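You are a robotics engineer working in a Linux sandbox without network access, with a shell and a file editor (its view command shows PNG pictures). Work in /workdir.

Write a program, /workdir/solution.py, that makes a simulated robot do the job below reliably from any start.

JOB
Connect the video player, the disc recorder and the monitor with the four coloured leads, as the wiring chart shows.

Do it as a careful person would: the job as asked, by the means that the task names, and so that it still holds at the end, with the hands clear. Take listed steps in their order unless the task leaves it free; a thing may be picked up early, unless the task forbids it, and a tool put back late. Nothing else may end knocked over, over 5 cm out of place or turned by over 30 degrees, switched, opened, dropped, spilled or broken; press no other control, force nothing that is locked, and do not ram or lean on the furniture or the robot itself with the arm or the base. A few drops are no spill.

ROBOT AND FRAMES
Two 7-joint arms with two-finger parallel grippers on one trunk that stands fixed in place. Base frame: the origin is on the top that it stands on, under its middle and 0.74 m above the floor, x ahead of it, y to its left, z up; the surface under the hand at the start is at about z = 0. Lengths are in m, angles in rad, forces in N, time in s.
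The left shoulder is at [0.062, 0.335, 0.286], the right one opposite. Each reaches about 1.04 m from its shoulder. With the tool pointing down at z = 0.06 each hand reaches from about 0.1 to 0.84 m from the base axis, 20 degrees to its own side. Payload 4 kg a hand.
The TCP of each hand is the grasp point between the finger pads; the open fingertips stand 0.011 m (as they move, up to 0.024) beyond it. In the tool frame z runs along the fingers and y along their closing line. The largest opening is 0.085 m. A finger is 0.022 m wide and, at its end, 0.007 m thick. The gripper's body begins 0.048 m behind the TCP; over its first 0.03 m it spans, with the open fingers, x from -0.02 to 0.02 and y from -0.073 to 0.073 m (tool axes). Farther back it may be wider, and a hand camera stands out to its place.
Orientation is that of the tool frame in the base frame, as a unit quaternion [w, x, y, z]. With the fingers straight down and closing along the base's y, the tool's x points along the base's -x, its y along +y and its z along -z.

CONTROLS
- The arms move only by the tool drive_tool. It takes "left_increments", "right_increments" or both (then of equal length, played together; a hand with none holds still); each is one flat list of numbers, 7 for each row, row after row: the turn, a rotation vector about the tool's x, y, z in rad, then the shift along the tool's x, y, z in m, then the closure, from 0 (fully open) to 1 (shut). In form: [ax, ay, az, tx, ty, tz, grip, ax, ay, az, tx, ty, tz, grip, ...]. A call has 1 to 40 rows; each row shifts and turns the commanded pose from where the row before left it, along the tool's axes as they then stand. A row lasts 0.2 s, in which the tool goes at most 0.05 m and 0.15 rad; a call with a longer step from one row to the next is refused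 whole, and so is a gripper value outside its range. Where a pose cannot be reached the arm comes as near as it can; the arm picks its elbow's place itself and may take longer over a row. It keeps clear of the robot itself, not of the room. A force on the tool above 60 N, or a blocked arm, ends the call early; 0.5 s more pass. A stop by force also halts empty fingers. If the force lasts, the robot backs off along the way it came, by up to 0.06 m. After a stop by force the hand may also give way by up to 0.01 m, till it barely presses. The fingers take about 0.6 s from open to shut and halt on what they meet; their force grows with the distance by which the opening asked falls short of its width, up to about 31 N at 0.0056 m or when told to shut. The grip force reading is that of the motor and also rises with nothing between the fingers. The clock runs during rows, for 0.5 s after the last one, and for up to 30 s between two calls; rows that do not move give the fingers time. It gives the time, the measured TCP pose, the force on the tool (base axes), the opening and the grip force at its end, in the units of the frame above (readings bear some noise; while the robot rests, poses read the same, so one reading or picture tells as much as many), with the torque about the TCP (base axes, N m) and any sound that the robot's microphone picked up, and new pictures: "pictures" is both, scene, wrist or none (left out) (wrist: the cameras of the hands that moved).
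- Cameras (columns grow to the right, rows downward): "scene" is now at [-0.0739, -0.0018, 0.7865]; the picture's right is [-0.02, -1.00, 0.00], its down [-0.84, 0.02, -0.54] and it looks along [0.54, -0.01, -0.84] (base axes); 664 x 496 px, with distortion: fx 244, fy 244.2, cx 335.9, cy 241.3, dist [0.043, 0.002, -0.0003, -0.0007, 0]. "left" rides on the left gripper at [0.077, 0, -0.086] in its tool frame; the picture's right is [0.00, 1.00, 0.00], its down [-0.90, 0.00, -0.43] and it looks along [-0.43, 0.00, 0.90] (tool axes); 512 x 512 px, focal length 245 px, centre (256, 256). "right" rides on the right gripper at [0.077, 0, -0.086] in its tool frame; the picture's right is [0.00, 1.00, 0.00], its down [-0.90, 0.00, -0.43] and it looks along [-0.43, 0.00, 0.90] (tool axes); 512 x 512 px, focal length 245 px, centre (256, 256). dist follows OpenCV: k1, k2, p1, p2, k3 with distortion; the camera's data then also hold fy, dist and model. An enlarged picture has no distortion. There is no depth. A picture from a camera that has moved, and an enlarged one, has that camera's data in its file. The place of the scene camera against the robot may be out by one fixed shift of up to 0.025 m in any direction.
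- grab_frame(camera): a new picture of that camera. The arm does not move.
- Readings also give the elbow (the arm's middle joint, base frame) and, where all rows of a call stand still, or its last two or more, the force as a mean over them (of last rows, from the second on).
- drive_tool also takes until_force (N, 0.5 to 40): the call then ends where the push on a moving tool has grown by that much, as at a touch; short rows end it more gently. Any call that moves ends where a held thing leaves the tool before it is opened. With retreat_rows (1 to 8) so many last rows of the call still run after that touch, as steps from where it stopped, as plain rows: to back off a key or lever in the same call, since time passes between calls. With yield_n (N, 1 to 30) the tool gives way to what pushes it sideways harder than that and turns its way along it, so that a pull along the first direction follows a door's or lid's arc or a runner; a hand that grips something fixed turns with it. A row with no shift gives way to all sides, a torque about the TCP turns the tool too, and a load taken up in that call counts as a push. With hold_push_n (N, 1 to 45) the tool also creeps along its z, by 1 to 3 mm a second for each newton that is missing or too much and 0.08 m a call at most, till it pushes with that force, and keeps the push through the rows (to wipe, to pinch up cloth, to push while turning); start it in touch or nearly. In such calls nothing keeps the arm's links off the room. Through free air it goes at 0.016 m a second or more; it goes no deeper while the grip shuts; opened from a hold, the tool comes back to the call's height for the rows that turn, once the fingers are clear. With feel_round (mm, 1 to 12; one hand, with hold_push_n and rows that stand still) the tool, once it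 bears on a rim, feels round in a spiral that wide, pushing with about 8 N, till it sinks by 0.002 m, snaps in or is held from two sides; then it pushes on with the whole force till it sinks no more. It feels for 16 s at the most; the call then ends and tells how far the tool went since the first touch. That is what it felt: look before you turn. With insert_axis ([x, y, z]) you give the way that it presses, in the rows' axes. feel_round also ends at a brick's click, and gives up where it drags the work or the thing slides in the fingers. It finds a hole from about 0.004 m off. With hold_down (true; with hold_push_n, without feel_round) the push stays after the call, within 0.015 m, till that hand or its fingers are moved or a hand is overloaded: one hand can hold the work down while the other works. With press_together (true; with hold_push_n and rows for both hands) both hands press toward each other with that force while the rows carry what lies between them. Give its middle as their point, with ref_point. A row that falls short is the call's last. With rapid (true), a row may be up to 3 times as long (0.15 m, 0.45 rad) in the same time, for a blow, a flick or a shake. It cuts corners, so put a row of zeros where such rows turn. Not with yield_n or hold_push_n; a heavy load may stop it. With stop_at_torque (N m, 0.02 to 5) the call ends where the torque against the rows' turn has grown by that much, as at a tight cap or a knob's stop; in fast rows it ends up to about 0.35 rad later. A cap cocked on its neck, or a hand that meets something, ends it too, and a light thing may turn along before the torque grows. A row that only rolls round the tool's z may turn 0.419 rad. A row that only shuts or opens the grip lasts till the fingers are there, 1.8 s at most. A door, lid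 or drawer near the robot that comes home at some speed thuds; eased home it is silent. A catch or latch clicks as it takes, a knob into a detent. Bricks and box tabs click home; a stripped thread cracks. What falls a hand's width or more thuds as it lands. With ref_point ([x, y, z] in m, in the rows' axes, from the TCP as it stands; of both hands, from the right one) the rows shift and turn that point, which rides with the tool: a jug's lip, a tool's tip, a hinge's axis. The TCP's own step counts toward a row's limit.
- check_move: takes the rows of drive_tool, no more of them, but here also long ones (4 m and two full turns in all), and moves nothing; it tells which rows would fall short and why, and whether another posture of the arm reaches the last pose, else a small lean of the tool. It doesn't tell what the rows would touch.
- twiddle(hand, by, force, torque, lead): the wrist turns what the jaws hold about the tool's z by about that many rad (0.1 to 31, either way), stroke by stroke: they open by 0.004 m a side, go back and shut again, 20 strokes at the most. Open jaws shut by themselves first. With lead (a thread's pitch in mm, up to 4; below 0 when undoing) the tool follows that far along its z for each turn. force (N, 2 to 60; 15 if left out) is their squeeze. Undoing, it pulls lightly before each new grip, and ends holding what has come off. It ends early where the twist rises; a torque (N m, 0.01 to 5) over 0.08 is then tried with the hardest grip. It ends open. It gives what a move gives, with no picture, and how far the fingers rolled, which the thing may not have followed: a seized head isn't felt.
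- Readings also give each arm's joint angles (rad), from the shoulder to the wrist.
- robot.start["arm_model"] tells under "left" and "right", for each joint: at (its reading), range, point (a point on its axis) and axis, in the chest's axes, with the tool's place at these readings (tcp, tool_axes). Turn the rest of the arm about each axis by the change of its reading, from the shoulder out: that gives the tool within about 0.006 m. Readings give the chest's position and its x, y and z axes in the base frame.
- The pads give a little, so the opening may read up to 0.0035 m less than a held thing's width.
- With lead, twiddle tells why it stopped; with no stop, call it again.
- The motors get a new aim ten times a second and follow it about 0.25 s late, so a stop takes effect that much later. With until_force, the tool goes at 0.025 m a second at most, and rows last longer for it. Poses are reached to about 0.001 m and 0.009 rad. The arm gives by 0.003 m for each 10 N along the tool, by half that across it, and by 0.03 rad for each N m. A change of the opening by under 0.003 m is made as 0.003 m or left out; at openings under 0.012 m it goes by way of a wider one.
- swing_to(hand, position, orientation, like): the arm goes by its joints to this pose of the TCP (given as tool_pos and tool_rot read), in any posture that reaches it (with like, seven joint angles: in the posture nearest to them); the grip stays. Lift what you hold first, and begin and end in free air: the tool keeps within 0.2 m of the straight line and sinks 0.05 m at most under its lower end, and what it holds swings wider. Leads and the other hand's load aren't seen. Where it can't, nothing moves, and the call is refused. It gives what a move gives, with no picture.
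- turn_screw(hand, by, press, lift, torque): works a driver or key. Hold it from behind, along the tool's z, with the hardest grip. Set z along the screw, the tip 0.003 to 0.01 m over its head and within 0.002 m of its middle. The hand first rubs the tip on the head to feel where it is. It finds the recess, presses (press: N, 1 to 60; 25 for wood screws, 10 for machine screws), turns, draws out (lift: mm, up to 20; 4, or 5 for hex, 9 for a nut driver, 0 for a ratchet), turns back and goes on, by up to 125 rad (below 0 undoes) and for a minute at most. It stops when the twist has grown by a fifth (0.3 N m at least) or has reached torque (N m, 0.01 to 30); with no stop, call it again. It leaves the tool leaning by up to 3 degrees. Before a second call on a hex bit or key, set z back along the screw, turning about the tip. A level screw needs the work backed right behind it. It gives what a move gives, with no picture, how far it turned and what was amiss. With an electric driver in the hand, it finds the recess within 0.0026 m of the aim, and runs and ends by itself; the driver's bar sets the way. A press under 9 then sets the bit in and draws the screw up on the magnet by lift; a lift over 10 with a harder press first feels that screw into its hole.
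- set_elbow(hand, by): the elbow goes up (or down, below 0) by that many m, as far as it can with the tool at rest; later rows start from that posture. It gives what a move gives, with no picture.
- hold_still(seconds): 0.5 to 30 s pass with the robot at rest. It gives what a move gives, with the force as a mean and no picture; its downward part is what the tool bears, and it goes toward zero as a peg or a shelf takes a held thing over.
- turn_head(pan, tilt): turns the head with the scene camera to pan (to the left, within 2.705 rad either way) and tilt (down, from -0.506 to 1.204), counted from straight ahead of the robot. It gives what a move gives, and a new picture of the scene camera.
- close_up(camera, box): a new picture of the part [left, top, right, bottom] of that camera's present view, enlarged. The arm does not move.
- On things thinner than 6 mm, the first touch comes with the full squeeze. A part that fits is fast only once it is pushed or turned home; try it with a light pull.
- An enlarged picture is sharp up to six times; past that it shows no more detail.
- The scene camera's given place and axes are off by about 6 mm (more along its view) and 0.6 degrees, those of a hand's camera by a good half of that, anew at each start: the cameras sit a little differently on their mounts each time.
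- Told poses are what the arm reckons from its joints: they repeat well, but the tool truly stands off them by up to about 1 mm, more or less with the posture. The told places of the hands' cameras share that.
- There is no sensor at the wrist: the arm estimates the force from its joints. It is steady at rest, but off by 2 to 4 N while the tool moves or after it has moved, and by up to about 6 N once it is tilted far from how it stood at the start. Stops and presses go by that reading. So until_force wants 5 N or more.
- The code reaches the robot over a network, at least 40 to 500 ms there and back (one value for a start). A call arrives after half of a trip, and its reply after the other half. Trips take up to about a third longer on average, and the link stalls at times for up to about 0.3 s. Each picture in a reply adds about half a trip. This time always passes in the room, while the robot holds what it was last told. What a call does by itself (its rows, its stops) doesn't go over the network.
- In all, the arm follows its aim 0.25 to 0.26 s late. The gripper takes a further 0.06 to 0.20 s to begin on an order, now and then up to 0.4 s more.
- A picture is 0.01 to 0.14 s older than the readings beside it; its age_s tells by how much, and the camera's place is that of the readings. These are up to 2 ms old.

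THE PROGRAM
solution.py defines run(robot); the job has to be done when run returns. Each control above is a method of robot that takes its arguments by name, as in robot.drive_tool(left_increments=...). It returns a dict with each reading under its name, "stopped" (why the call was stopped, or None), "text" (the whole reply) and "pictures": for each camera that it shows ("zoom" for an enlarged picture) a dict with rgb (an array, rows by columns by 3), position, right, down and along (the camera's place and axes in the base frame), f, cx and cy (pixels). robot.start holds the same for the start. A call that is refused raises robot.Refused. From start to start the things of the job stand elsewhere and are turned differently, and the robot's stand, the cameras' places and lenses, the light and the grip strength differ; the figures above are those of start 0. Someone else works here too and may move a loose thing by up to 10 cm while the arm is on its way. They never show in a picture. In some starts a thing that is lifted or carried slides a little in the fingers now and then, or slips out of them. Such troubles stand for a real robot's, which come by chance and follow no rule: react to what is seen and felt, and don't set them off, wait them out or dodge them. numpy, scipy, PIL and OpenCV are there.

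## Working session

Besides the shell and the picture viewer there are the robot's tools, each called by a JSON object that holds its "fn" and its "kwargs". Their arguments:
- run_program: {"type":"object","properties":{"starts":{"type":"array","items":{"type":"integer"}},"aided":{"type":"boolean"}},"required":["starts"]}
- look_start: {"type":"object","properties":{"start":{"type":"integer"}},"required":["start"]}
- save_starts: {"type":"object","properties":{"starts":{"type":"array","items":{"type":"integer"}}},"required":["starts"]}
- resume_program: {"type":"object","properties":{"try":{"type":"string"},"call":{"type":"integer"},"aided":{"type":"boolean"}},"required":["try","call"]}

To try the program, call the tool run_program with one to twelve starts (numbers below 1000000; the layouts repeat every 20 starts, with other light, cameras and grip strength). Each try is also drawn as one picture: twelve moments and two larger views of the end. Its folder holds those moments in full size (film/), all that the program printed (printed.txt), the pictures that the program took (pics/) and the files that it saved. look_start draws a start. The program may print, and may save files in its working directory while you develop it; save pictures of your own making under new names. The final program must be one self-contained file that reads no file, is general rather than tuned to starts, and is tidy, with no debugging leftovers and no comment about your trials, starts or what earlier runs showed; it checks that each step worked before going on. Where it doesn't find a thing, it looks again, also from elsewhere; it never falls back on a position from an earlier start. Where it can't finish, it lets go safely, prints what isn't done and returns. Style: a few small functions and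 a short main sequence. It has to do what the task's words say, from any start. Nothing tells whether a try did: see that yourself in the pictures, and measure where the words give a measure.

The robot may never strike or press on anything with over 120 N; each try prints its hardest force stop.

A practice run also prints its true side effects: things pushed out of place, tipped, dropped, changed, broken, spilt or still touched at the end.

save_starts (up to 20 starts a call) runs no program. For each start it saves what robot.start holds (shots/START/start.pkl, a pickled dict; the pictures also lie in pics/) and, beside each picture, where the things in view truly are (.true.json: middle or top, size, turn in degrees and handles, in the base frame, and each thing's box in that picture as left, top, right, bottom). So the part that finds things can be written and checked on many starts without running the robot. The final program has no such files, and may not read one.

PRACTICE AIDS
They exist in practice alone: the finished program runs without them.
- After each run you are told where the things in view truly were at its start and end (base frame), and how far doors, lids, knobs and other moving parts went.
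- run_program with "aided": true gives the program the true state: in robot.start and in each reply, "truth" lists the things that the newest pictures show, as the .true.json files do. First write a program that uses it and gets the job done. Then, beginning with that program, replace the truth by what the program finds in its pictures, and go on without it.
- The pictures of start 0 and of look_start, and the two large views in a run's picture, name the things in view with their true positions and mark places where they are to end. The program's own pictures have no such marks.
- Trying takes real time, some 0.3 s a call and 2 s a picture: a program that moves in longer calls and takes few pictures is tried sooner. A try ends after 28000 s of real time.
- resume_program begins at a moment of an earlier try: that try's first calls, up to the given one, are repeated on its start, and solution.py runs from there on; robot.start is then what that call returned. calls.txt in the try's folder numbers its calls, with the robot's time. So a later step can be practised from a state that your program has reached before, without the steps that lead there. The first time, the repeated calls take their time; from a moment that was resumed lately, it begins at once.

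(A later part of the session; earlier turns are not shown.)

```bash
cd /workdir && cat src/g_choose.py src/h_work.py; cat tmp/rec.py
```

```text
# ---------------------------------------------------------------- choosing what to do next

ORDER = [("red", "player"), ("white", "player"), ("yellow", "player"), ("yellow", "recorder"),
         ("white", "recorder"), ("red", "recorder"), ("blue", "monitor"), ("blue", "recorder")]
HOVER, STANDOFF, LEAD_LENGTH = 0.08, 0.008, 0.40
Job = namedtuple("Job", "colour device plug arm tilt roll pick put", defaults=(None, None, None))
Drag = namedtuple("Drag", "colour arm place heading tilt start shift swivel")


def lead_ends(bench, table, colour):
    """The poses of a lead's two plugs, in the order of its devices on the chart; None for one that is not seen."""
    devices = [bench.devices[name] for name in CHART[colour]]
    ends = [device.seat(colour) if colour in device.filled else None for device in devices]
    found = sorted(table.plugs(colour), key=lambda scored: 0.1 * bench.mishaps(scored[1].p) - scored[0])
    loose = sorted([plug for _, plug in found[:ends.count(None)]], key=lambda plug: -plug.p[1])
    if len(loose) == 1 and ends == [None, None] and loose[0].R[1, 0] < 0:
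        return [None, loose[0]]
    return [end or (loose.pop(0) if loose else None) for end in ends]


def lead_course(first, second):
    """Roughly where a lead will lie between two plugs: a curve of its length that leaves both straight."""
    t = np.linspace(0, 1, 40)[:, None]
    for bulge in np.arange(0.06, 0.3, 0.02):
        knots = [plug.p + (BOOT_END - bulge * inner) * plug.R[:, 0]
                 for plug, inner in ((first, 0), (first, 1), (second, 1), (second, 0))]
        course = np.hstack([(1 - t) ** 3, 3 * t * (1 - t) ** 2, 3 * t ** 2 * (1 - t), t ** 3]) @ knots
        if np.linalg.norm(np.diff(course, axis=0), axis=1).sum() > LEAD_LENGTH:
            break
    return np.vstack([first.p, course])


def grasp_of(plug, tilt):
    """The tool pose that takes a lying plug by the rear of its body."""
    return pinch_at(plug.p - 0.003 * plug.R[:, 0], plug.heading, tilt) + 0.001 * UP


def pinch_at(place, heading, tilt):
    """The tool pose in which the shut fingertips just reach the table at a place."""
    return fingertips_at(np.array([*place[:2], 0.011 * np.sin(tilt)]), tool_axes(heading, tilt))


def way_in(device, colour, roll, hold):
    """Tool poses that bring a plug home: waiting above and before the socket, just short of it, and seated."""
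    seated = device.seat(colour, roll) @ hold
    short = seated + (HALF_BODY - PIN_TIP - STANDOFF) * device.axes[:, 0]
    return [short + device.axes @ [-0.03, 0, 0.05], short, seated]


def anchor_of(bench, colour):
    """Where a lead leaves its seated plug; None if both plugs are loose."""
    seats = [device.seat(colour) for device in bench.devices.values() if colour in device.filled]
    return seats[0].p + BOOT_END * seats[0].R[:, 0] if seats else None


def job_options(bench, job, rolls):
    """Costs and completed jobs, for one arm and tilt, at each roll about the plug that leaves room for the hand."""
    grasp, device, options = grasp_of(job.plug, job.tilt), job.device, []
    ways = {roll: way_in(device, job.colour, roll, job.plug.inverse @ grasp) for roll in rolls}
    ways = {roll: poses for roll, poses in ways.items()
            if hand_room(poses[-1] + 0.005 * device.axes[:, 0], bench.devices) > 0.002}
    if not ways or hand_room(grasp, bench.devices) < 0.004:
        return []
    pick_cost, picks = postures_for(job.arm, [grasp + HOVER * UP, grasp], bench.devices)
    pick_cost += travel([job.arm.joints], picks[:, 0])[0]
    for roll in ways if len(picks) else ():
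        put_cost, puts = postures_for(job.arm, ways[roll], bench.devices)
        if len(puts):
            cost = pick_cost[:, None] + put_cost + 2 * travel(picks[:, 0], puts[:, 0]) + abs(roll) + 2 * job.tilt
            pick, put = np.unravel_index(np.argmin(cost), cost.shape)
            options.append((cost[pick, put], job._replace(roll=roll, pick=picks[pick], put=puts[put])))
    return options


def plan_job(bench, plug, colour, device):
    """The easiest way for either arm to take a plug to its socket, or None."""
    for rolls in ((0.0, 0.25, -0.25), (0.5, -0.5, 0.7, -0.7, -0.9)):
        options = [option for arm, tilt in product(bench.arms, (0.2, 0.33, 0.45))
                   for option in job_options(bench, Job(colour, device, plug, arm, tilt), rolls)]
        for cost, job in sorted(options, key=lambda option: option[0])[:5]:
            if route(job.arm, job.pick[0], job.put[0], bench.devices, None, anchor_of(bench, colour)):
                note("job", colour, device.name, job.arm.name, cost, job.tilt, job.roll, plug.p[:2], np.degrees(plug.heading), round(np.abs(job.pick[0] - job.put[0]).max(), 1))
                return job
    return None


def pinches_near(bench, table, colour, plug):
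    """Places and headings at which the fingers can take hold of a lead, the best ones near its plug first."""
    points, options = table.points[colour], []
    for point in points[np.unique(np.round(points / 0.015), axis=0, return_index=True)[1]]:
        for heading in np.arange(-np.pi, np.pi, np.pi / 12):
            place, opening = table.astride(colour, np.append(point, 0), heading) or (None, None)
            if not opening or table.finger_room(colour, place, heading, opening) < 0.003:
                continue
            distance = np.linalg.norm(place - plug.p)
            for tilt in (0.15, 0.35) if distance < 0.012 else (0.15,):
                room = hand_room(pinch_at(place, heading, tilt), bench.devices, opening)
                if room > 0.003:
                    cost = 10 * distance + 20 * opening + np.exp(-room / 0.005) + bench.mishaps(place) \
                        + np.exp(-table.finger_room(colour, place, heading, opening) / 0.008)
                    options.append((cost, place, heading, tilt))
    return [option[1:] for option in sorted(options, key=lambda option: option[0])]


def drops_for(bench, table, colour, plug, place, heading, slack):
    """Shifts and turns of a pinched lead that leave its plug in the open, with the plug's pose, the best first."""
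    heading += np.pi * (level(heading) @ (plug.p + 0.02 * plug.R[:, 0] - place) < 0)
    reach, anchor, options = level(heading) @ (plug.p - place), anchor_of(bench, colour), []
    for x, y, swivel in product(np.arange(-0.12, 0.13, 0.03), np.arange(-0.12, 0.13, 0.03), (-0.7, 0.0, 0.7)):
        shift = np.array([x, y, 0])
        moved = Pose(place + shift + reach * level(heading + swivel), turn((heading + swivel) * UP))
        if np.linalg.norm(moved.p - plug.p) < 0.04 or (anchor is not None and np.linalg.norm(
                place + shift - anchor) > max(slack - abs(reach), np.linalg.norm(place - anchor) - 0.01)):
            continue
        room = min(table.finger_room(colour, moved.p, moved.heading), hand_room(grasp_of(moved, 0.3), bench.devices))
        astray = max(0, 0.2 - moved.p[0]) + max(0, abs(moved.p[1]) - 0.36)
        options.append((4 * np.linalg.norm(shift) + 0.3 * abs(swivel) - 40 * min(room, 0.04) + 15 * astray
                        + max(0, -moved.R[0, 0]) + bench.mishaps(moved.p), shift, swivel, moved))
    return [option[1:] for option in sorted(options, key=lambda option: option[0])]


def drag_poses(drag):
    """Tool poses of a drag: above the lead, on it, lifted, carried over, set down and above it again."""
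    take = pinch_at(drag.place, drag.heading, drag.tilt)
    leave = pinch_at(drag.place + drag.shift, drag.heading + drag.swivel, drag.tilt) + 0.003 * UP
    return [take + HOVER * UP, take, take + 0.025 * UP, leave + 0.03 * UP, leave, leave + HOVER * UP]


def plan_drag(bench, table, colour, plug, device=None):
    """A way to pull an awkward plug out to where an arm can take it to its device, or None.

    Without a device the plug's pose is only a guess, and the lead is not pulled away from its seated end.
    """
    jobs, slack = {}, LEAD_LENGTH - 0.04 if device else 0.0

    def workable(drop):
        cell = (*np.round(drop[2].p / 0.05), round(drop[2].heading / 0.7))
        if cell not in jobs and device and len(jobs) < 40:
            jobs[cell] = plan_job(bench, drop[2], colour, device)
        return jobs.get(cell)

    for place, heading, tilt in pinches_near(bench, table, colour, plug)[:25]:
        options, drops = [], drops_for(bench, table, colour, plug, place, heading, slack)
        for (shift, swivel, _), arm in product(list(islice(filter(workable, drops), 3)) or drops[:3], bench.arms):
            drag = Drag(colour, arm, place, heading, tilt, None, shift, swivel)
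            if min(hand_room(pose, bench.devices) for pose in drag_poses(drag)) > 0.002:
                cost, postures = postures_for(arm, drag_poses(drag), bench.devices)
                cost += travel([arm.joints], postures[:, 0])[0] + 0.3 * len(options)
                options += [(cost[index], drag._replace(start=postures[index, 0])) for index in np.argsort(cost)[:1]]
        for cost, drag in sorted(options, key=lambda option: option[0]):
            if route(drag.arm, drag.arm.joints, drag.start, bench.devices, None):
                note("drag", colour, drag.arm.name, cost, "plug", plug.p[:2], np.degrees(plug.heading), "at", place[:2], np.degrees(heading), tilt, drag.shift[:2], drag.swivel)
                return drag
    return None


def next_step(bench, table):
    """The next plug to push home, or else the next one to drag into the open; None if none can be reached."""
    ends = {colour: dict(zip(CHART[colour], lead_ends(bench, table, colour))) for colour in CHART}
    loose = [(ends[c][device.name], c, device) for c, device in bench.open_sockets() if ends[c][device.name]]
    ranked = []
    for plug, colour, device in loose:
        far_end = [end for name, end in ends[colour].items() if name != device.name][0]
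        course = lead_course(device.seat(colour), far_end or plug)
        buries = sum(np.linalg.norm((course - other.p)[:, :2], axis=1).min() < 0.04 for other, c, _ in loose if c != colour)
        covered = table.finger_room(colour, plug.p, plug.heading) < 0.001 or bench.mishaps(plug.p) > 1
        ranked.append((3 * covered + buries + 0.7 * bench.tries[colour, device.name], covered, plug, colour, device))
    note("rank", *[f"{c[0]}{d.name[0]}:{r:.1f}" for r, _, _, c, d in ranked])
    for _, covered, plug, colour, device in sorted(ranked, key=lambda entry: entry[0]):
        step = not covered and plan_job(bench, plug, colour, device) or plan_drag(bench, table, colour, plug, device)
        if step:
            bench.tries[colour, device.name] += 1
            return step
        note("stuck", colour, device.name, plug.p, np.degrees(plug.heading))
    return None


def step_for_unseen(bench, table):
    """A drag for a lead whose loose plug is hidden: it is taken far from its other plug."""
    for colour, _ in bench.open_sockets():
        ends, points = lead_ends(bench, table, colour), np.insert(table.points[colour], 2, PLUG_RADIUS, 1)
        if None in ends and len(points):
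            known = (ends[0] or ends[1] or Pose(points.mean(0), None)).p
            furthest = points[np.argmax(np.linalg.norm(points - known, axis=1))]
            away = furthest - known
            drag = plan_drag(bench, table, colour, Pose(furthest, turn(np.arctan2(away[1], away[0]) * UP)))
            if drag:
                return drag
    return None


# ---------------------------------------------------------------- handling plugs and leads

def zoom_on(arm, point, size):
    """An enlarged picture, `size` pixels wide, round a point."""
    local = (point - arm.pose.p) @ arm.pose.R - CAMERA
    pixel = 256 + 245 * np.array([local[1], local @ np.cross(CAMERA_AIM, [0, 1, 0])]) / (local @ CAMERA_AIM)
    left, top = np.clip(pixel - size / 2, 0, 512 - size).astype(int).tolist()
    return arm.look([left, top, left + size, top + size])


def look_closely(bench, arm, place):
    view = zoom_on(arm, place, 200)
    return view, LeadMap([bench.with_hidden(view)], place, (0.07, 0.07), 0.0005)


def take(arm, pose, widths):
    """Lower the fingers to a pose and shut them on something within a range of widths."""
    arm.move(pose + 0.02 * UP)
    free = arm.reading("contact_force")
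    if not arm.move(pose, step=0.007) or arm.reading("contact_force")[2] - free[2] > 10:
        raise Setback("the fingers did not get down to the table")
    note("down", arm.pose.p - pose.p, arm.reading("contact_force") - free)
    arm.grip(0.0)
    note("gripped", arm.reading("width"))
    check_held(arm, widths)


def check_held(arm, widths=(0.0095, 0.0135)):
    if not widths[0] < arm.reading("width") < widths[1]:
        raise Setback(f"the {arm.name} hand does not hold what it should")


def let_go(arm):
    """Open the fingers a little and lift them clear."""
    if arm.opening < OPENING:
        arm.grip(OPENING)
    if arm.pose.p[2] < 0.085:
        arm.move(arm.pose + (0.03 * UP - 0.05 * arm.pose.R[:, 2]))
    arm.opening, arm.busy = OPENING, False


def pull_clear(bench, drag):
    """Pinch a lead and carry it a little way, so that its plug comes to lie in the open."""
    arm = drag.arm
    bench.failures.append(drag.place)
    try:
        bench.go(arm, drag.start)
        table = look_closely(bench, arm, drag.place)[1]
        place, opening = table.astride(drag.colour, drag.place, drag.heading) or (None, None)
        if not opening or table.finger_room(drag.colour, place, drag.heading, opening) < 0:
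            raise Setback(f"the {drag.colour} lead does not lie as it seemed")
        poses = drag_poses(drag._replace(place=place))
        note("pinch", place - drag.place, opening)
        if hand_room(poses[1], bench.devices, opening) < -0.002:
            raise Setback(f"there is no room for the hand at the {drag.colour} lead")
        arm.opening = opening
        take(arm, poses[1], (0.0005, 0.02))
        arm.move(poses[2])
        arm.move(poses[3], step=0.015)
        note("dragged", arm.reading("width"), arm.reading("contact_force"))
        arm.move(poses[4], step=0.012)
    finally:
        let_go(arm)


def pick_up(bench, job):
    """Look closely at the plug, take it and lift it; returns the tool's pose in the plug's frame."""
    arm = job.arm
    bench.go(arm, job.pick[0])
    view, table = look_closely(bench, arm, job.plug.p)
    near = [plug for _, plug in table.plugs(job.colour)
            if np.linalg.norm(plug.p - job.plug.p) < 0.025 and plug.R[:, 0] @ job.plug.R[:, 0] > 0.85]
    if not near:
        raise Setback(f"the {job.colour} plug is not where it was")
    plug = fit_lying_plug(view, near[0])
    grasp = grasp_of(plug, job.tilt)
    room = table.finger_room(job.colour, plug.p, plug.heading)
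    note("hover", plug.p[:2], np.degrees(plug.heading), room, plug=plug, colour=job.colour)
    if room < -0.001 or hand_room(grasp, bench.devices) < 0:
        bench.failures.append(plug.p)
        raise Setback(f"there is no room for the fingers at the {job.colour} plug")
    take(arm, grasp, (0.0095, 0.0135))
    hold = Pose((plug.inverse @ arm.pose).p * [1, 0, 1], tool_axes(0.0, job.tilt))
    note("hold", hold=hold, colour=job.colour)
    zoom_on(arm, plug.p, 130)
    arm.move(arm.pose + HOVER * UP, step=0.02)
    check_held(arm)
    return hold


def hold_down(bench, job):
    """Press the other hand's shut fingers on top of the device, as nearly in line with the socket as they can."""
    helper, device = bench.other(job.arm), job.device
    others = np.vstack([*job.arm.balls(job.put), bench.other_balls(helper)])
    options = []
    for depth, aside, lean, heading in product((0.06, 0.13), (0.0, 0.06), (0.0, 0.4), (0.7, 1.8, -1.2)):
        edge = device.size[1] / 2 - 0.03
        across = np.clip(device.sockets[job.colour] + helper.side * aside, -edge, edge)
        point = device.point([depth, across, device.size[2] + 0.011 * np.sin(lean)])
        pose = fingertips_at(point, turn([-helper.side * lean, 0, 0]) @ tool_axes(helper.side * heading, 0.0))
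        cost, postures = postures_for(helper, [pose + 0.05 * UP, pose], bench.devices, others)
        cost += travel([helper.joints], postures[:, 0])[0] + 10 * abs(across - device.sockets[job.colour]) + lean
        options += [(cost[index], postures[index, 0], pose) for index in np.argsort(cost)[:1]]
    for _, posture, pose in sorted(options, key=lambda option: option[0])[:4]:
        if route(helper, helper.joints, posture, bench.devices, bench.other_balls(helper)):
            bench.go(helper, posture)
            helper.busy = True
            helper.opening = 0.0
            helper.move(pose + 0.006 * UP, step=0.012)
            reply = helper.drive(STILL, hold_push_n=25, hold_down=True, insert_axis=(-UP @ pose.R).tolist())
            note("brace", pose.p, helper.pose.p - pose.p, helper.reading("contact_force"), reply["stopped"])
            return True
    note("no brace")
    return False


def press(arm, device, force, rows=STILL, **options):
    """Push the held plug straight into a device's front, and ease off again."""
    axis = (device.axes[:, 0] @ arm.pose.R).tolist()
    reply = arm.drive(rows, hold_push_n=force, insert_axis=axis, **options)
    note("push", reply.get("heard"), reply.get(f"the {arm.name} tool went since the first touch"), reply.get(f"{arm.name}_mean force"))
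    if arm.reading("contact_force") @ device.axes[:, 0] < -7:
        arm.drive(STILL, hold_push_n=2, insert_axis=axis)


def push_from_behind(job):
    """Drive home a plug that binds half way in: take it by the boot, where it cannot slide, and rock it."""
    arm, device, axes = job.arm, job.device, tool_axes(0.0, job.tilt)
    front_corner = np.array([BOOT_END - 0.001, 0.0, -0.002])
    arm.grip(OPENING)
    arm.move(device.seat(job.colour, job.roll) @ fingertips_at(front_corner + 0.011 * axes[:, 0], axes), step=0.008)
    arm.grip(0.0)
    zoom_on(arm, device.seat(job.colour).p, 130)
    check_held(arm, (0.002, 0.0135))
    phase = np.linspace(0, np.pi, 37)
    spiral = np.sin(phase)[:, None] * (np.outer(np.cos(6 * phase), device.axes[:, 1]) + np.outer(np.sin(6 * phase), UP))
    for force, sway in ((24, 0.04), (28, 0.06)):
        if "snap" not in arm.heard:
            press(arm, device, force, np.pad(sway * np.diff(spiral, axis=0) @ arm.pose.R, ((0, 0), (0, 3))),
                  ref_point=((device.socket(job.colour) - arm.pose.p) @ arm.pose.R).tolist())


def line_up(bench, job, hold, raised):
    """Bring the pin just before the hole, as the hand's camera sees it between the fingers."""
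    arm, device = job.arm, job.device
    if not arm.move(way_in(device, job.colour, job.roll, hold)[1] + raised * UP, step=0.012):
        raise Setback(f"the way to the {device.name}'s {job.colour} socket is blocked")
    check_held(arm)
    view = zoom_on(arm, (arm.pose @ hold.inverse).p, 130)
    pixel, quality = spot_socket(view, device, job.colour, 0.006, rim=False)
    shift = view.on_level(pixel, SOCKET_Z) - device.socket(job.colour)
    note("standoff", quality, shift @ device.axes, hold=hold, seat=device.seat(job.colour, job.roll))
    if quality > 0.2:
        device.place[:2] += shift[:2]
    elif quality < 0.05 and bench.tries[job.colour, device.name] == 1:
        raise Setback(f"the {device.name}'s {job.colour} socket is not before the plug")
    arm.move(way_in(device, job.colour, job.roll, hold)[1] + raised * UP + 0.004 * device.axes[:, 0])


def push_home(bench, job, hold):
    """Push the plug into its socket until it clicks."""
    arm, device = job.arm, job.device
    for raised in (0.0, -0.0035, 0.0035):
        line_up(bench, job, hold, raised)
        press(arm, device, 26, feel_round=4)
        missing = (way_in(device, job.colour, job.roll, hold)[2].p - arm.pose.p) @ device.axes[:, 0]
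        note("depth", -missing)
        zoom_on(arm, (arm.pose @ hold.inverse).p, 130)
        if "snap" in arm.heard:
            break
        if missing < 0.008:
            push_from_behind(job)
            break
    if "snap" not in arm.heard:
        raise Setback(f"the {job.colour} plug did not click into the {device.name}")
    device.filled.add(job.colour)


def release_device(helper):
    if helper.busy:
        helper.opening, helper.busy = OPENING, False
        helper.move(helper.pose + 0.06 * UP)


def put_back(bench, job):
    """Draw a plug back from its socket and lay it where it came from."""
    arm = job.arm
    if np.linalg.norm(arm.pose.p - job.device.socket(job.colour)) < 0.07:
        arm.move(arm.pose + -0.03 * job.device.axes[:, 0], step=0.01)
        arm.move(arm.pose + 0.05 * UP)
    release_device(bench.other(arm))
    bench.go(arm, job.pick[0], anchor_of(bench, job.colour))
    arm.move(grasp_of(job.plug, job.tilt) + 0.004 * UP, step=0.015)


def connect(bench, job):
    """Take one plug from the table to its socket."""
    arm = job.arm
    try:
        arm.busy = True
        hold = pick_up(bench, job)
        waiting = way_in(job.device, job.colour, job.roll, hold)[0]
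        bench.go(arm, arm.solve(waiting, job.put[:1], 10)[0][0], anchor_of(bench, job.colour))
        check_held(arm)
        zoom_on(arm, (arm.pose @ hold.inverse).p, 130)
        hold_down(bench, job)
        push_home(bench, job, hold)
    except Setback:
        bench.failures.append(job.plug.p)
        if arm.opening == 0 and arm.reading("width") > 0.002 and arm.pose.p[2] > 0.045:
            put_back(bench, job)
        raise
    finally:
        let_go(arm)
        release_device(bench.other(arm))


# ---------------------------------------------------------------- the job

def carry_out(bench, step):
    """Take a step; if the lead's other plug pops out meanwhile, its socket counts as open again."""
    seated = [device for device in bench.devices.values() if step.colour in device.filled]
    step.arm.heard = ""
    try:
        (connect if isinstance(step, Job) else pull_clear)(bench, step)
    finally:
        for device in seated if "pop" in step.arm.heard else ():
            device.filled.remove(step.colour)


def choose_step(bench):
    """Look the table over, from more sides if need be; None when nothing is left that can be done."""
    step = next_step(bench, look_over(bench, LOOKOUTS[:1]))
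    if step or not bench.open_sockets():
        return step
    table = look_over(bench, LOOKOUTS)
    return next_step(bench, table) or step_for_unseen(bench, table)


def run(robot):
    bench = Bench(robot)
    for arm in bench.arms:
        arm.grip(OPENING)
    for _ in range(45):
        try:
            if not bench.devices:
                find_devices(bench)
            step = choose_step(bench)
            if not step:
                break
            carry_out(bench, step)
        except Setback as setback:
            print("Setback:", setback)
    for colour, name in ORDER:
        if name not in bench.devices or colour not in bench.devices[name].filled:
            print(f"Not done: the {colour} plug is not in the {name}.")


# ---- development recorder ----
import pickle as _pk, time as _time
_run = run
_state = {}
def _fmt(x):
    if isinstance(x, np.ndarray) and x.ndim == 0: x = x.item()
    if isinstance(x, dict): return '{' + ' '.join(f'{k}:{_fmt(v)}' for k, v in x.items()) + '}'
    if isinstance(x, (list, tuple, np.ndarray)): return '[' + ' '.join(_fmt(v) for v in x) + ']'
    if isinstance(x, (float, np.floating)): return ('%.4f' % x) if abs(x) < 0.1 else ('%.3f' % x if abs(x) < 10 else '%.0f' % x)
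    return str(x)
def note(*a, **k):
    try: _note(*a, **k)
    except Exception as e: _state['f'].write('note failed %r\n' % (e,))
def _note(*a, **k):
    r = _state['rec']
    _state['f'].write('%4d t=%5.1f ' % (r.n, r.t) + ' '.join(_fmt(x) for x in a) + '\n'); _state['f'].flush()
    r.log.append(('note', dict(args=[str(x) if isinstance(x, Exception) else x for x in a], **{q: (tuple(v) if isinstance(v, Pose) else v) for q, v in k.items()}), {'pictures': {}}))
_print = print
def print(*a):
    note('PRINT', *a); _print(*[str(x)[:110] for x in a])
class _Rec:
    def __init__(s, robot):
        s._r = robot; s.start = robot.start; s.Refused = robot.Refused; s.log = []; s.n = 0; s.t = 0
    def __getattr__(s, name):
        f = getattr(s._r, name)
        def g(**kw):
            s.n += 1
            try:
                rep = f(**kw)
            except s.Refused as e:
                note('   [refused]', name, str(e)[:300]); raise
            s.t = rep.get('time_s', s.t)
            r = dict(rep); r.pop('text', None); r['n'] = s.n
            r['pictures'] = {k: {**v, 'rgb': cv2.imencode('.png', v['rgb'])[1]} for k, v in (rep.get('pictures') or {}).items()}
            s.log.append((name, kw, r))
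            if (rep.get('stopped') or rep.get('heard')) and not (rep.get('heard') in (None,'snap') and 'it sank' in str(rep.get('stopped'))): note('   [%s]' % name, str(rep.get('stopped'))[:150], '| heard', rep.get('heard'))
            return rep
        return g
def run(robot):
    r = _state['rec'] = _Rec(robot); _state['f'] = open('notes.txt', 'w'); t = _time.time()
    try: _run(r)
    finally:
        note('END real %.0f s, cpu %.0f s' % (_time.time() - t, _time.process_time()))
        _pk.dump((robot.start, r.log), open('log.pkl', 'wb'))
```

```bash
cd /workdir; ls runs; ls runs/027* -d; cat tmp/v.sh; cat tmp/pics.py; cat tmp/t2.py; cat tmp/calls.py
```

```text
002_start1
003_start0
004_start1
005_start1
006_start1
007_start1
008_start1
009_start0
009_start13
009_start14
009_start6
009_start8
009_start9
010_start1
010_start2
010_start4
010_start7
011_start0
011_start1
011_start10
011_start11
011_start13
011_start14
011_start15
011_start3
011_start5
011_start6
011_start8
011_start9
012_start0
012_start3
012_start5
012_start9
013_start10
013_start11
013_start12
013_start13
013_start14
013_start15
013_start16
013_start17
013_start18
013_start19
013_start6
013_start8
014_start12
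015_start0
016_start12
017_start0
018_start12
019_start33
019_start35
020_start33
021_start33
022_start33
023_start33
024_start33
025_start33
026_start33
027_start20
027_start21
027_start22
027_start23
027_start24
027_start25
027_start26
027_start27
027_start28
027_start29
027_start30
027_start32
runs/027_start20
runs/027_start21
runs/027_start22
runs/027_start23
runs/027_start24
runs/027_start25
runs/027_start26
runs/027_start27
runs/027_start28
runs/027_start29
runs/027_start30
runs/027_start32
#!/bin/bash
# v.sh RUN from to
awk -v a=${2:-0} -v b=${3:-9999} '$1>=a && $1<=b' runs/$1/notes.txt | grep -v -E "brace|down |hold$|depth|rank|gripped|dragged|pinch" | awk '!(/follow/ && $NF<0.003 && $(NF-1)>0)' | awk '{k=$1; if (/ job /) {job=$0; next} if (job!="" && !/ drag /) print job; job=""; print}' | cut -c1-${4:-150}
"""pics.py RUN n n n ... : tile the pictures of these calls"""
import sys,pickle,cv2
import numpy as np
d=sys.argv[1]; ns=[int(x) for x in sys.argv[2:]]
st,log=pickle.load(open(f'runs/{d}/log.pkl','rb')); ims=[]
for n in ns:
    for name,kw,r in log:
        if name!='note' and r['n']==n and r['pictures']:
            im=cv2.resize(cv2.imdecode(list(r['pictures'].values())[0]['rgb'],1)[...,::-1],(480,480)).copy()
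            cv2.putText(im,f"{n} {kw.get('camera')}",(5,470),0,0.7,(0,255,0),2); ims.append(im)
k=min(3,len(ims)) if len(ims)!=4 else 2
while len(ims)%k: ims.append(ims[0]*0)
cv2.imwrite('tmp/o.png',np.vstack([np.hstack(ims[i:i+k]) for i in range(0,len(ims),k)]))
import pickle,sys,time,json,glob
exec(''.join(open(f).read() for f in sorted(glob.glob('src/[a-e]*.py'))))
np.set_printoptions(linewidth=200,suppress=True,precision=1)
def load(d):
    st,log=pickle.load(open(d+'/log.pkl','rb'))
    for n,k,r in log:
        for p in r['pictures'].values(): p['rgb']=cv2.imdecode(p['rgb'],1)
    return st,log
def true_devs(T):
    out={}
    for x in T:
        n=x['name'].split()[-1]
        if n in DEVICES:
            a=np.radians(x['yaw']+90); out[n]=np.array([*(np.array(x['centre'])-0.11*level(a))[:2],a])
    return out
class FakeRobot:
    def __init__(s,st): s.start=st
COL={'yellow':(0,255,255),'red':(0,0,255),'blue':(255,80,0),'white':(255,255,255)}
def draw(M,plugs=()):
    im=np.clip(sum(M.leads[c][...,None]*np.array(COL[c]) for c in COL)+M.unseen[...,None]*np.array([0,50,0]),0,255).astype(np.uint8)
    for sc,p in plugs:
        a=((p.p[:2]-M.corner)/M.step)[::-1]; b=((p.p[:2]+0.04*p.R[:2,0]-M.corner)/M.step)[::-1]
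        cv2.arrowedLine(im,tuple(a.astype(int).tolist()),tuple(b.astype(int).tolist()),(0,255,0),1)
    return np.ascontiguousarray(im[::-1,::-1])
if __name__=='__main__':
  ims=[]
  for s in (0,6,8,9,13,14):
    st,log=load(f'runs/009_start{s}'); T=st['truth']
    devs=[Device(n,p) for n,p in true_devs(T).items()]
    rd=dict(log[1][2]); arms={h:Arm(FakeRobot(st),h,rd) for h in SIDES}
    t=time.time(); views=[]
    for n,k,r in log[2:4]:
        for h,p in r['pictures'].items():
            v=View(p,h,np.zeros(6)); o=[a for a in arms.values() if a.name!=h][0]
            views.append((v,hidden_pixels(v,devs,np.vstack([TRUNK,o.balls(o.joints)[0],arms[h].balls(arms[h].joints)[0,len(HAND):]]))))
    M=LeadMap(views,(0.3,0),(0.28,0.62),0.0015); t1=time.time()-t
    P=[]
    for c in CHART:
        tp=[x for x in T if x['name']==c+' plug']; out=[]
        for sc,p in M.plugs(c):
            x=min(tp,key=lambda x:np.linalg.norm(x['centre']-p.p)); e=(p.p-x['centre'])@p.R
            out.append('%.2f(%.0f,%.0f,%.0f)'%(sc,e[0]*1e3,e[1]*1e3,(np.degrees(p.heading)-x['yaw'])%180-90)); P.append((sc,p))
        print(s,c,*out)
    print('%.1f %.1f'%(t1,time.time()-t)); ims.append(draw(M,P))
  cv2.imwrite('tmp/m0.png',np.vstack([np.hstack(ims[i:i+2]) for i in range(0,6,2)]))
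import sys,pickle
import numpy as np
np.set_printoptions(linewidth=200,suppress=True,precision=3)
d,a,b=sys.argv[1],int(sys.argv[2]),int(sys.argv[3])
st,log=pickle.load(open(f'runs/{d}/log.pkl','rb'))
for name,kw,r in log:
    if name!='note' and a<=r['n']<=b:
        if r['pictures']: print(r['n'],name,kw.get('camera')); continue
        h='left' if ('left_increments' in kw or kw.get('hand')=='left') else 'right'
        print(r['n'],name[:5],h[0],r['time_s'],np.array(r[h+'_tool_pos']),r[h+'_contact_force'],r[h+'_width'],r.get('heard') or '',str(r['stopped'] or '')[:60])
```

View /workdir/start0/pics/000_scene.png

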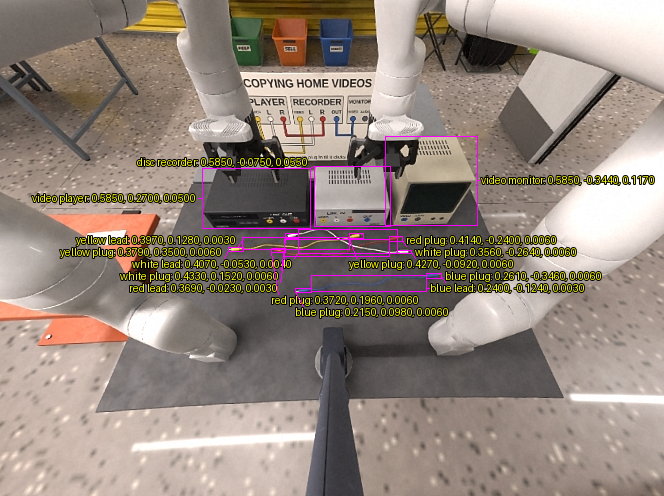

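```bash
cd /workdir && ls runs/027_start20 runs/027_start20/film; for s in 20 21 22 23 24 25 26 27 28 29 30 32; do echo "== $s: jobs $(grep -c ' standoff' runs/027_start$s/notes.txt) drags $(grep -c ' dragged' runs/027_start$s/notes.txt) setbacks $(grep -c 'PRINT' runs/027_start$s/notes.txt) $(tail -1 runs/027_start$s/notes.txt)"; done
```

```text
runs/027_start20:
calls.txt
film
film.png
log.pkl
notes.txt
pics
printed.txt
solution.py

runs/027_start20/film:
00_0s.png
01_52s.png
02_97s.png
03_171s.png
04_272s.png
05_384s.png
06_605s.png
07_790s.png
08_982s.png
09_1209s.png
10_1415s.png
11_1708s.png
== 20: jobs 9 drags 14 setbacks 25  901 t=1708.0 END real 3764 s, cpu 218 s
== 21: jobs 8 drags 2 setbacks 0  251 t=504.9 END real 1072 s, cpu 48 s
== 22: jobs 8 drags 2 setbacks 0  252 t=450.8 END real 997 s, cpu 50 s
== 23: jobs 8 drags 0 setbacks 0  232 t=480.7 END real 1076 s, cpu 39 s
== 24: jobs 8 drags 0 setbacks 0  229 t=389.6 END real 895 s, cpu 38 s
== 25: jobs 8 drags 1 setbacks 0  238 t=446.9 END real 995 s, cpu 54 s
== 26: jobs 8 drags 1 setbacks 1  255 t=504.6 END real 1251 s, cpu 52 s
== 27: jobs 8 drags 1 setbacks 0  237 t=447.3 END real 1058 s, cpu 43 s
== 28: jobs 8 drags 3 setbacks 1  281 t=510.9 END real 1179 s, cpu 56 s
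== 29: jobs 7 drags 15 setbacks 25  742 t=1696.4 END real 4033 s, cpu 261 s
== 30: jobs 20 drags 22 setbacks 14  930 t=2076.2 END real 4273 s, cpu 196 s
== 32: jobs 8 drags 0 setbacks 0  226 t=477.9 END real 1001 s, cpu 42 s
```

```bash
cd /workdir && bash tmp/v.sh 027_start20 0 330 130 | head -90
```

```text
  20 t= 36.5 survey 6 25 0.401 {recorder:[0.474 -0.0749 0.0003] player:[0.475 0.269 -0.0060] monitor:[0.473 -0.344 0.0027]} [[-0.0
  22 t= 36.5 follow player 2 0.0031
  22 t= 36.5 follow monitor 0 0.0047
  22 t= 36.5 drag white right -0.473 plug [0.432 0.150] 109 at [0.433 0.149] -30 0.350 [-0.120 0.0600] 0.0000
  37 t= 68.4 follow player 2 0.0034
  37 t= 68.4 follow monitor 0 0.0046
  37 t= 68.4 job blue recorder left -0.830 0.330 -0.250 [0.214 0.0960] 97 1.000
  39 t= 77.8 hover [0.214 0.0950] 96 0.0500
  52 t= 99.1 standoff 0.533 [-0.0010 -0.0006 -0.0000]
  54 t=104.8 push snap [0.0132 0.0001 0.0008] [-12 2.060 1.120]
  63 t=117.1 follow player 2 0.0033
  63 t=117.1 follow recorder 6 0.0031
  63 t=117.1 follow monitor 0 0.0046
  63 t=117.1 drag yellow right -1.078 plug [0.429 -0.0915] -79 at [0.425 -0.0851] -45 0.350 [-0.120 0.0000] -0.700
  76 t=142.2 follow player 2 0.0031
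  76 t=142.2 follow monitor 0 0.0056
  76 t=142.2 job white recorder right -2.096 0.200 0.0000 [0.369 -0.208] -96 0.800
  78 t=149.2 hover [0.367 -0.206] -99 0.0108
  91 t=169.8 standoff 0.650 [0.0004 0.0010 0.0000]
  93 t=174.5 push snap [0.0108 0.0000 0.0004] [-7.290 -1.920 2.170]
 102 t=186.5 follow recorder 4 0.0034
 102 t=186.5 follow monitor 0 0.0049
 102 t=186.5 job red recorder right -2.504 0.200 0.0000 [0.413 -0.237] -68 0.500
 104 t=193.2 hover [0.411 -0.234] -68 0.0500
 118 t=214.5 standoff 0.450 [0.0004 0.0002 0.0000]
 120 t=219.0 push snap [0.0106 0.0005 0.0008] [-7.110 -1.490 1.770]
 129 t=231.0 follow player 2 0.0030
 129 t=231.0 follow recorder 2 0.0035
 129 t=231.0 follow monitor 0 0.0047
 129 t=231.0 job blue monitor left 1.812 0.450 0.0000 [0.261 -0.333] -91 1.200
 132 t=240.8 hover [0.260 -0.334] -90 0.0500
 145 t=262.1 standoff 0.231 [0.0011 -0.0008 0.0000]
 147 t=267.3 push snap [0.0127 -0.0004 0.0000] [-11 1.330 0.820]
 156 t=280.4 follow player 2 0.0032
 156 t=280.4 follow recorder 2 0.0036
 156 t=280.4 job white player left -1.277 0.200 0.250 [0.310 0.221] 115 1.000
 158 t=288.9 hover [0.311 0.218] 118 0.0198
 171 t=311.5 standoff 0.673 [0.0008 0.0009 0.0000]
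 173 t=316.2 push snap [0.0112 -0.0002 0.0012] [-9.390 -1.070 0.750]
 182 t=329.2 follow player 1 0.0035
 182 t=329.2 follow recorder 2 0.0038
 182 t=329.2 job yellow player left -2.194 0.200 0.250 [0.380 0.333] 92 0.700
 184 t=335.4 hover [0.379 0.333] 92 0.0500
 197 t=357.0 standoff 0.632 [-0.0000 -0.0002 0.0000]
 199 t=361.8 push snap [0.0119 -0.0002 0.0007] [-9.870 -0.360 1.370]
 207 t=373.0 follow recorder 2 0.0037
 207 t=373.0 drag red left -1.184 plug [0.366 0.210] 69 at [0.323 0.0952] 105 0.150 [-0.0300 0.0300] 0.0000
 209 t=383.6 PRINT Setback: the red lead does not lie as it seemed
 212 t=388.6 follow player 1 0.0032
 212 t=388.6 follow recorder 2 0.0038
 212 t=388.6 drag red right -1.129 plug [0.366 0.210] 69 at [0.354 0.192] 30 0.150 [-0.0900 0.0300] 0.0000
 215 t=399.5 PRINT Setback: the red lead does not lie as it seemed
 219 t=406.4 follow recorder 2 0.0036
 219 t=406.4 drag red left -1.562 plug [0.366 0.210] 69 at [0.304 0.0525] 60 0.150 [0.0000 0.0000] 0.700
 232 t=429.5 follow recorder 2 0.0035
 232 t=429.5 drag yellow left -1.161 plug [0.312 -0.0960] -125 at [0.352 -0.0225] 90 0.150 [-0.120 0.0600] 0.0000
 239 t=446.4    [drive_tool] None | heard pop
 245 t=456.9 follow player 1 0.0032
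 245 t=456.9 follow recorder 2 0.0035
 245 t=456.9 job yellow recorder left -1.087 0.200 0.0000 [0.227 -0.0855] -91 0.800
 247 t=464.4 hover [0.225 -0.0872] -94 0.0500
 260 t=485.4 standoff 0.143 [0.0007 -0.0005 0.0000]
 262 t=490.2 push snap [0.0113 0.0000 0.0009] [-8.610 -0.0200 0.530]
 271 t=502.2 drag red left -1.140 plug [0.341 0.224] 57 at [0.283 0.0225] 90 0.150 [0.0900 0.0600] 0.0000
 284 t=529.1 job red player left -1.910 0.200 0.0000 [0.338 0.284] 103 0.900
 286 t=535.5 hover [0.337 0.284] 105 0.0474
 298 t=556.2 standoff 0.586 [-0.0004 -0.0000 0.0000]
 300 t=561.2 push snap [0.0116 0.0000 0.0017] [-10 -0.290 0.720]
 308 t=573.1 follow player 0 0.0000
 310 t=573.1 follow player 0 0.0000
 318 t=585.3 drag yellow left 1.987 plug [0.207 0.599] 114 at [0.278 0.597] 0.0000 0.150 [0.0600 -0.120] 0.700
 320 t=596.5 PRINT Setback: the yellow lead does not lie as it seemed
 324 t=607.3 follow player 0 0.0000
 326 t=607.3 follow player 0 0.0000
```

View /workdir/runs/027_start20/film.png

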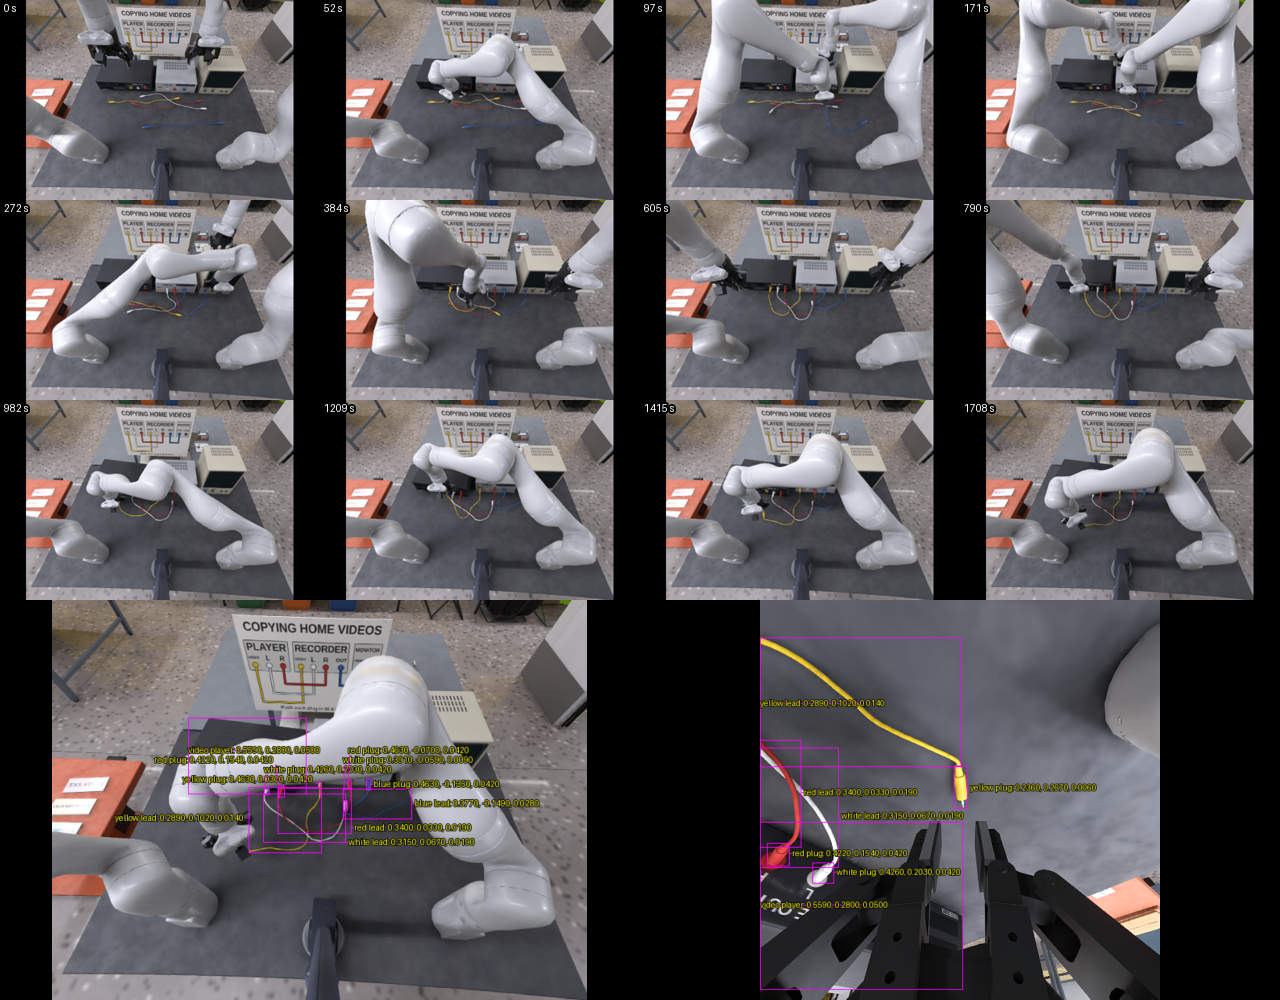

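```bash
cd /workdir && python tmp/pics.py 027_start20 21 22 206 207 231 232 234 244 245
```

```text
(no output)
```

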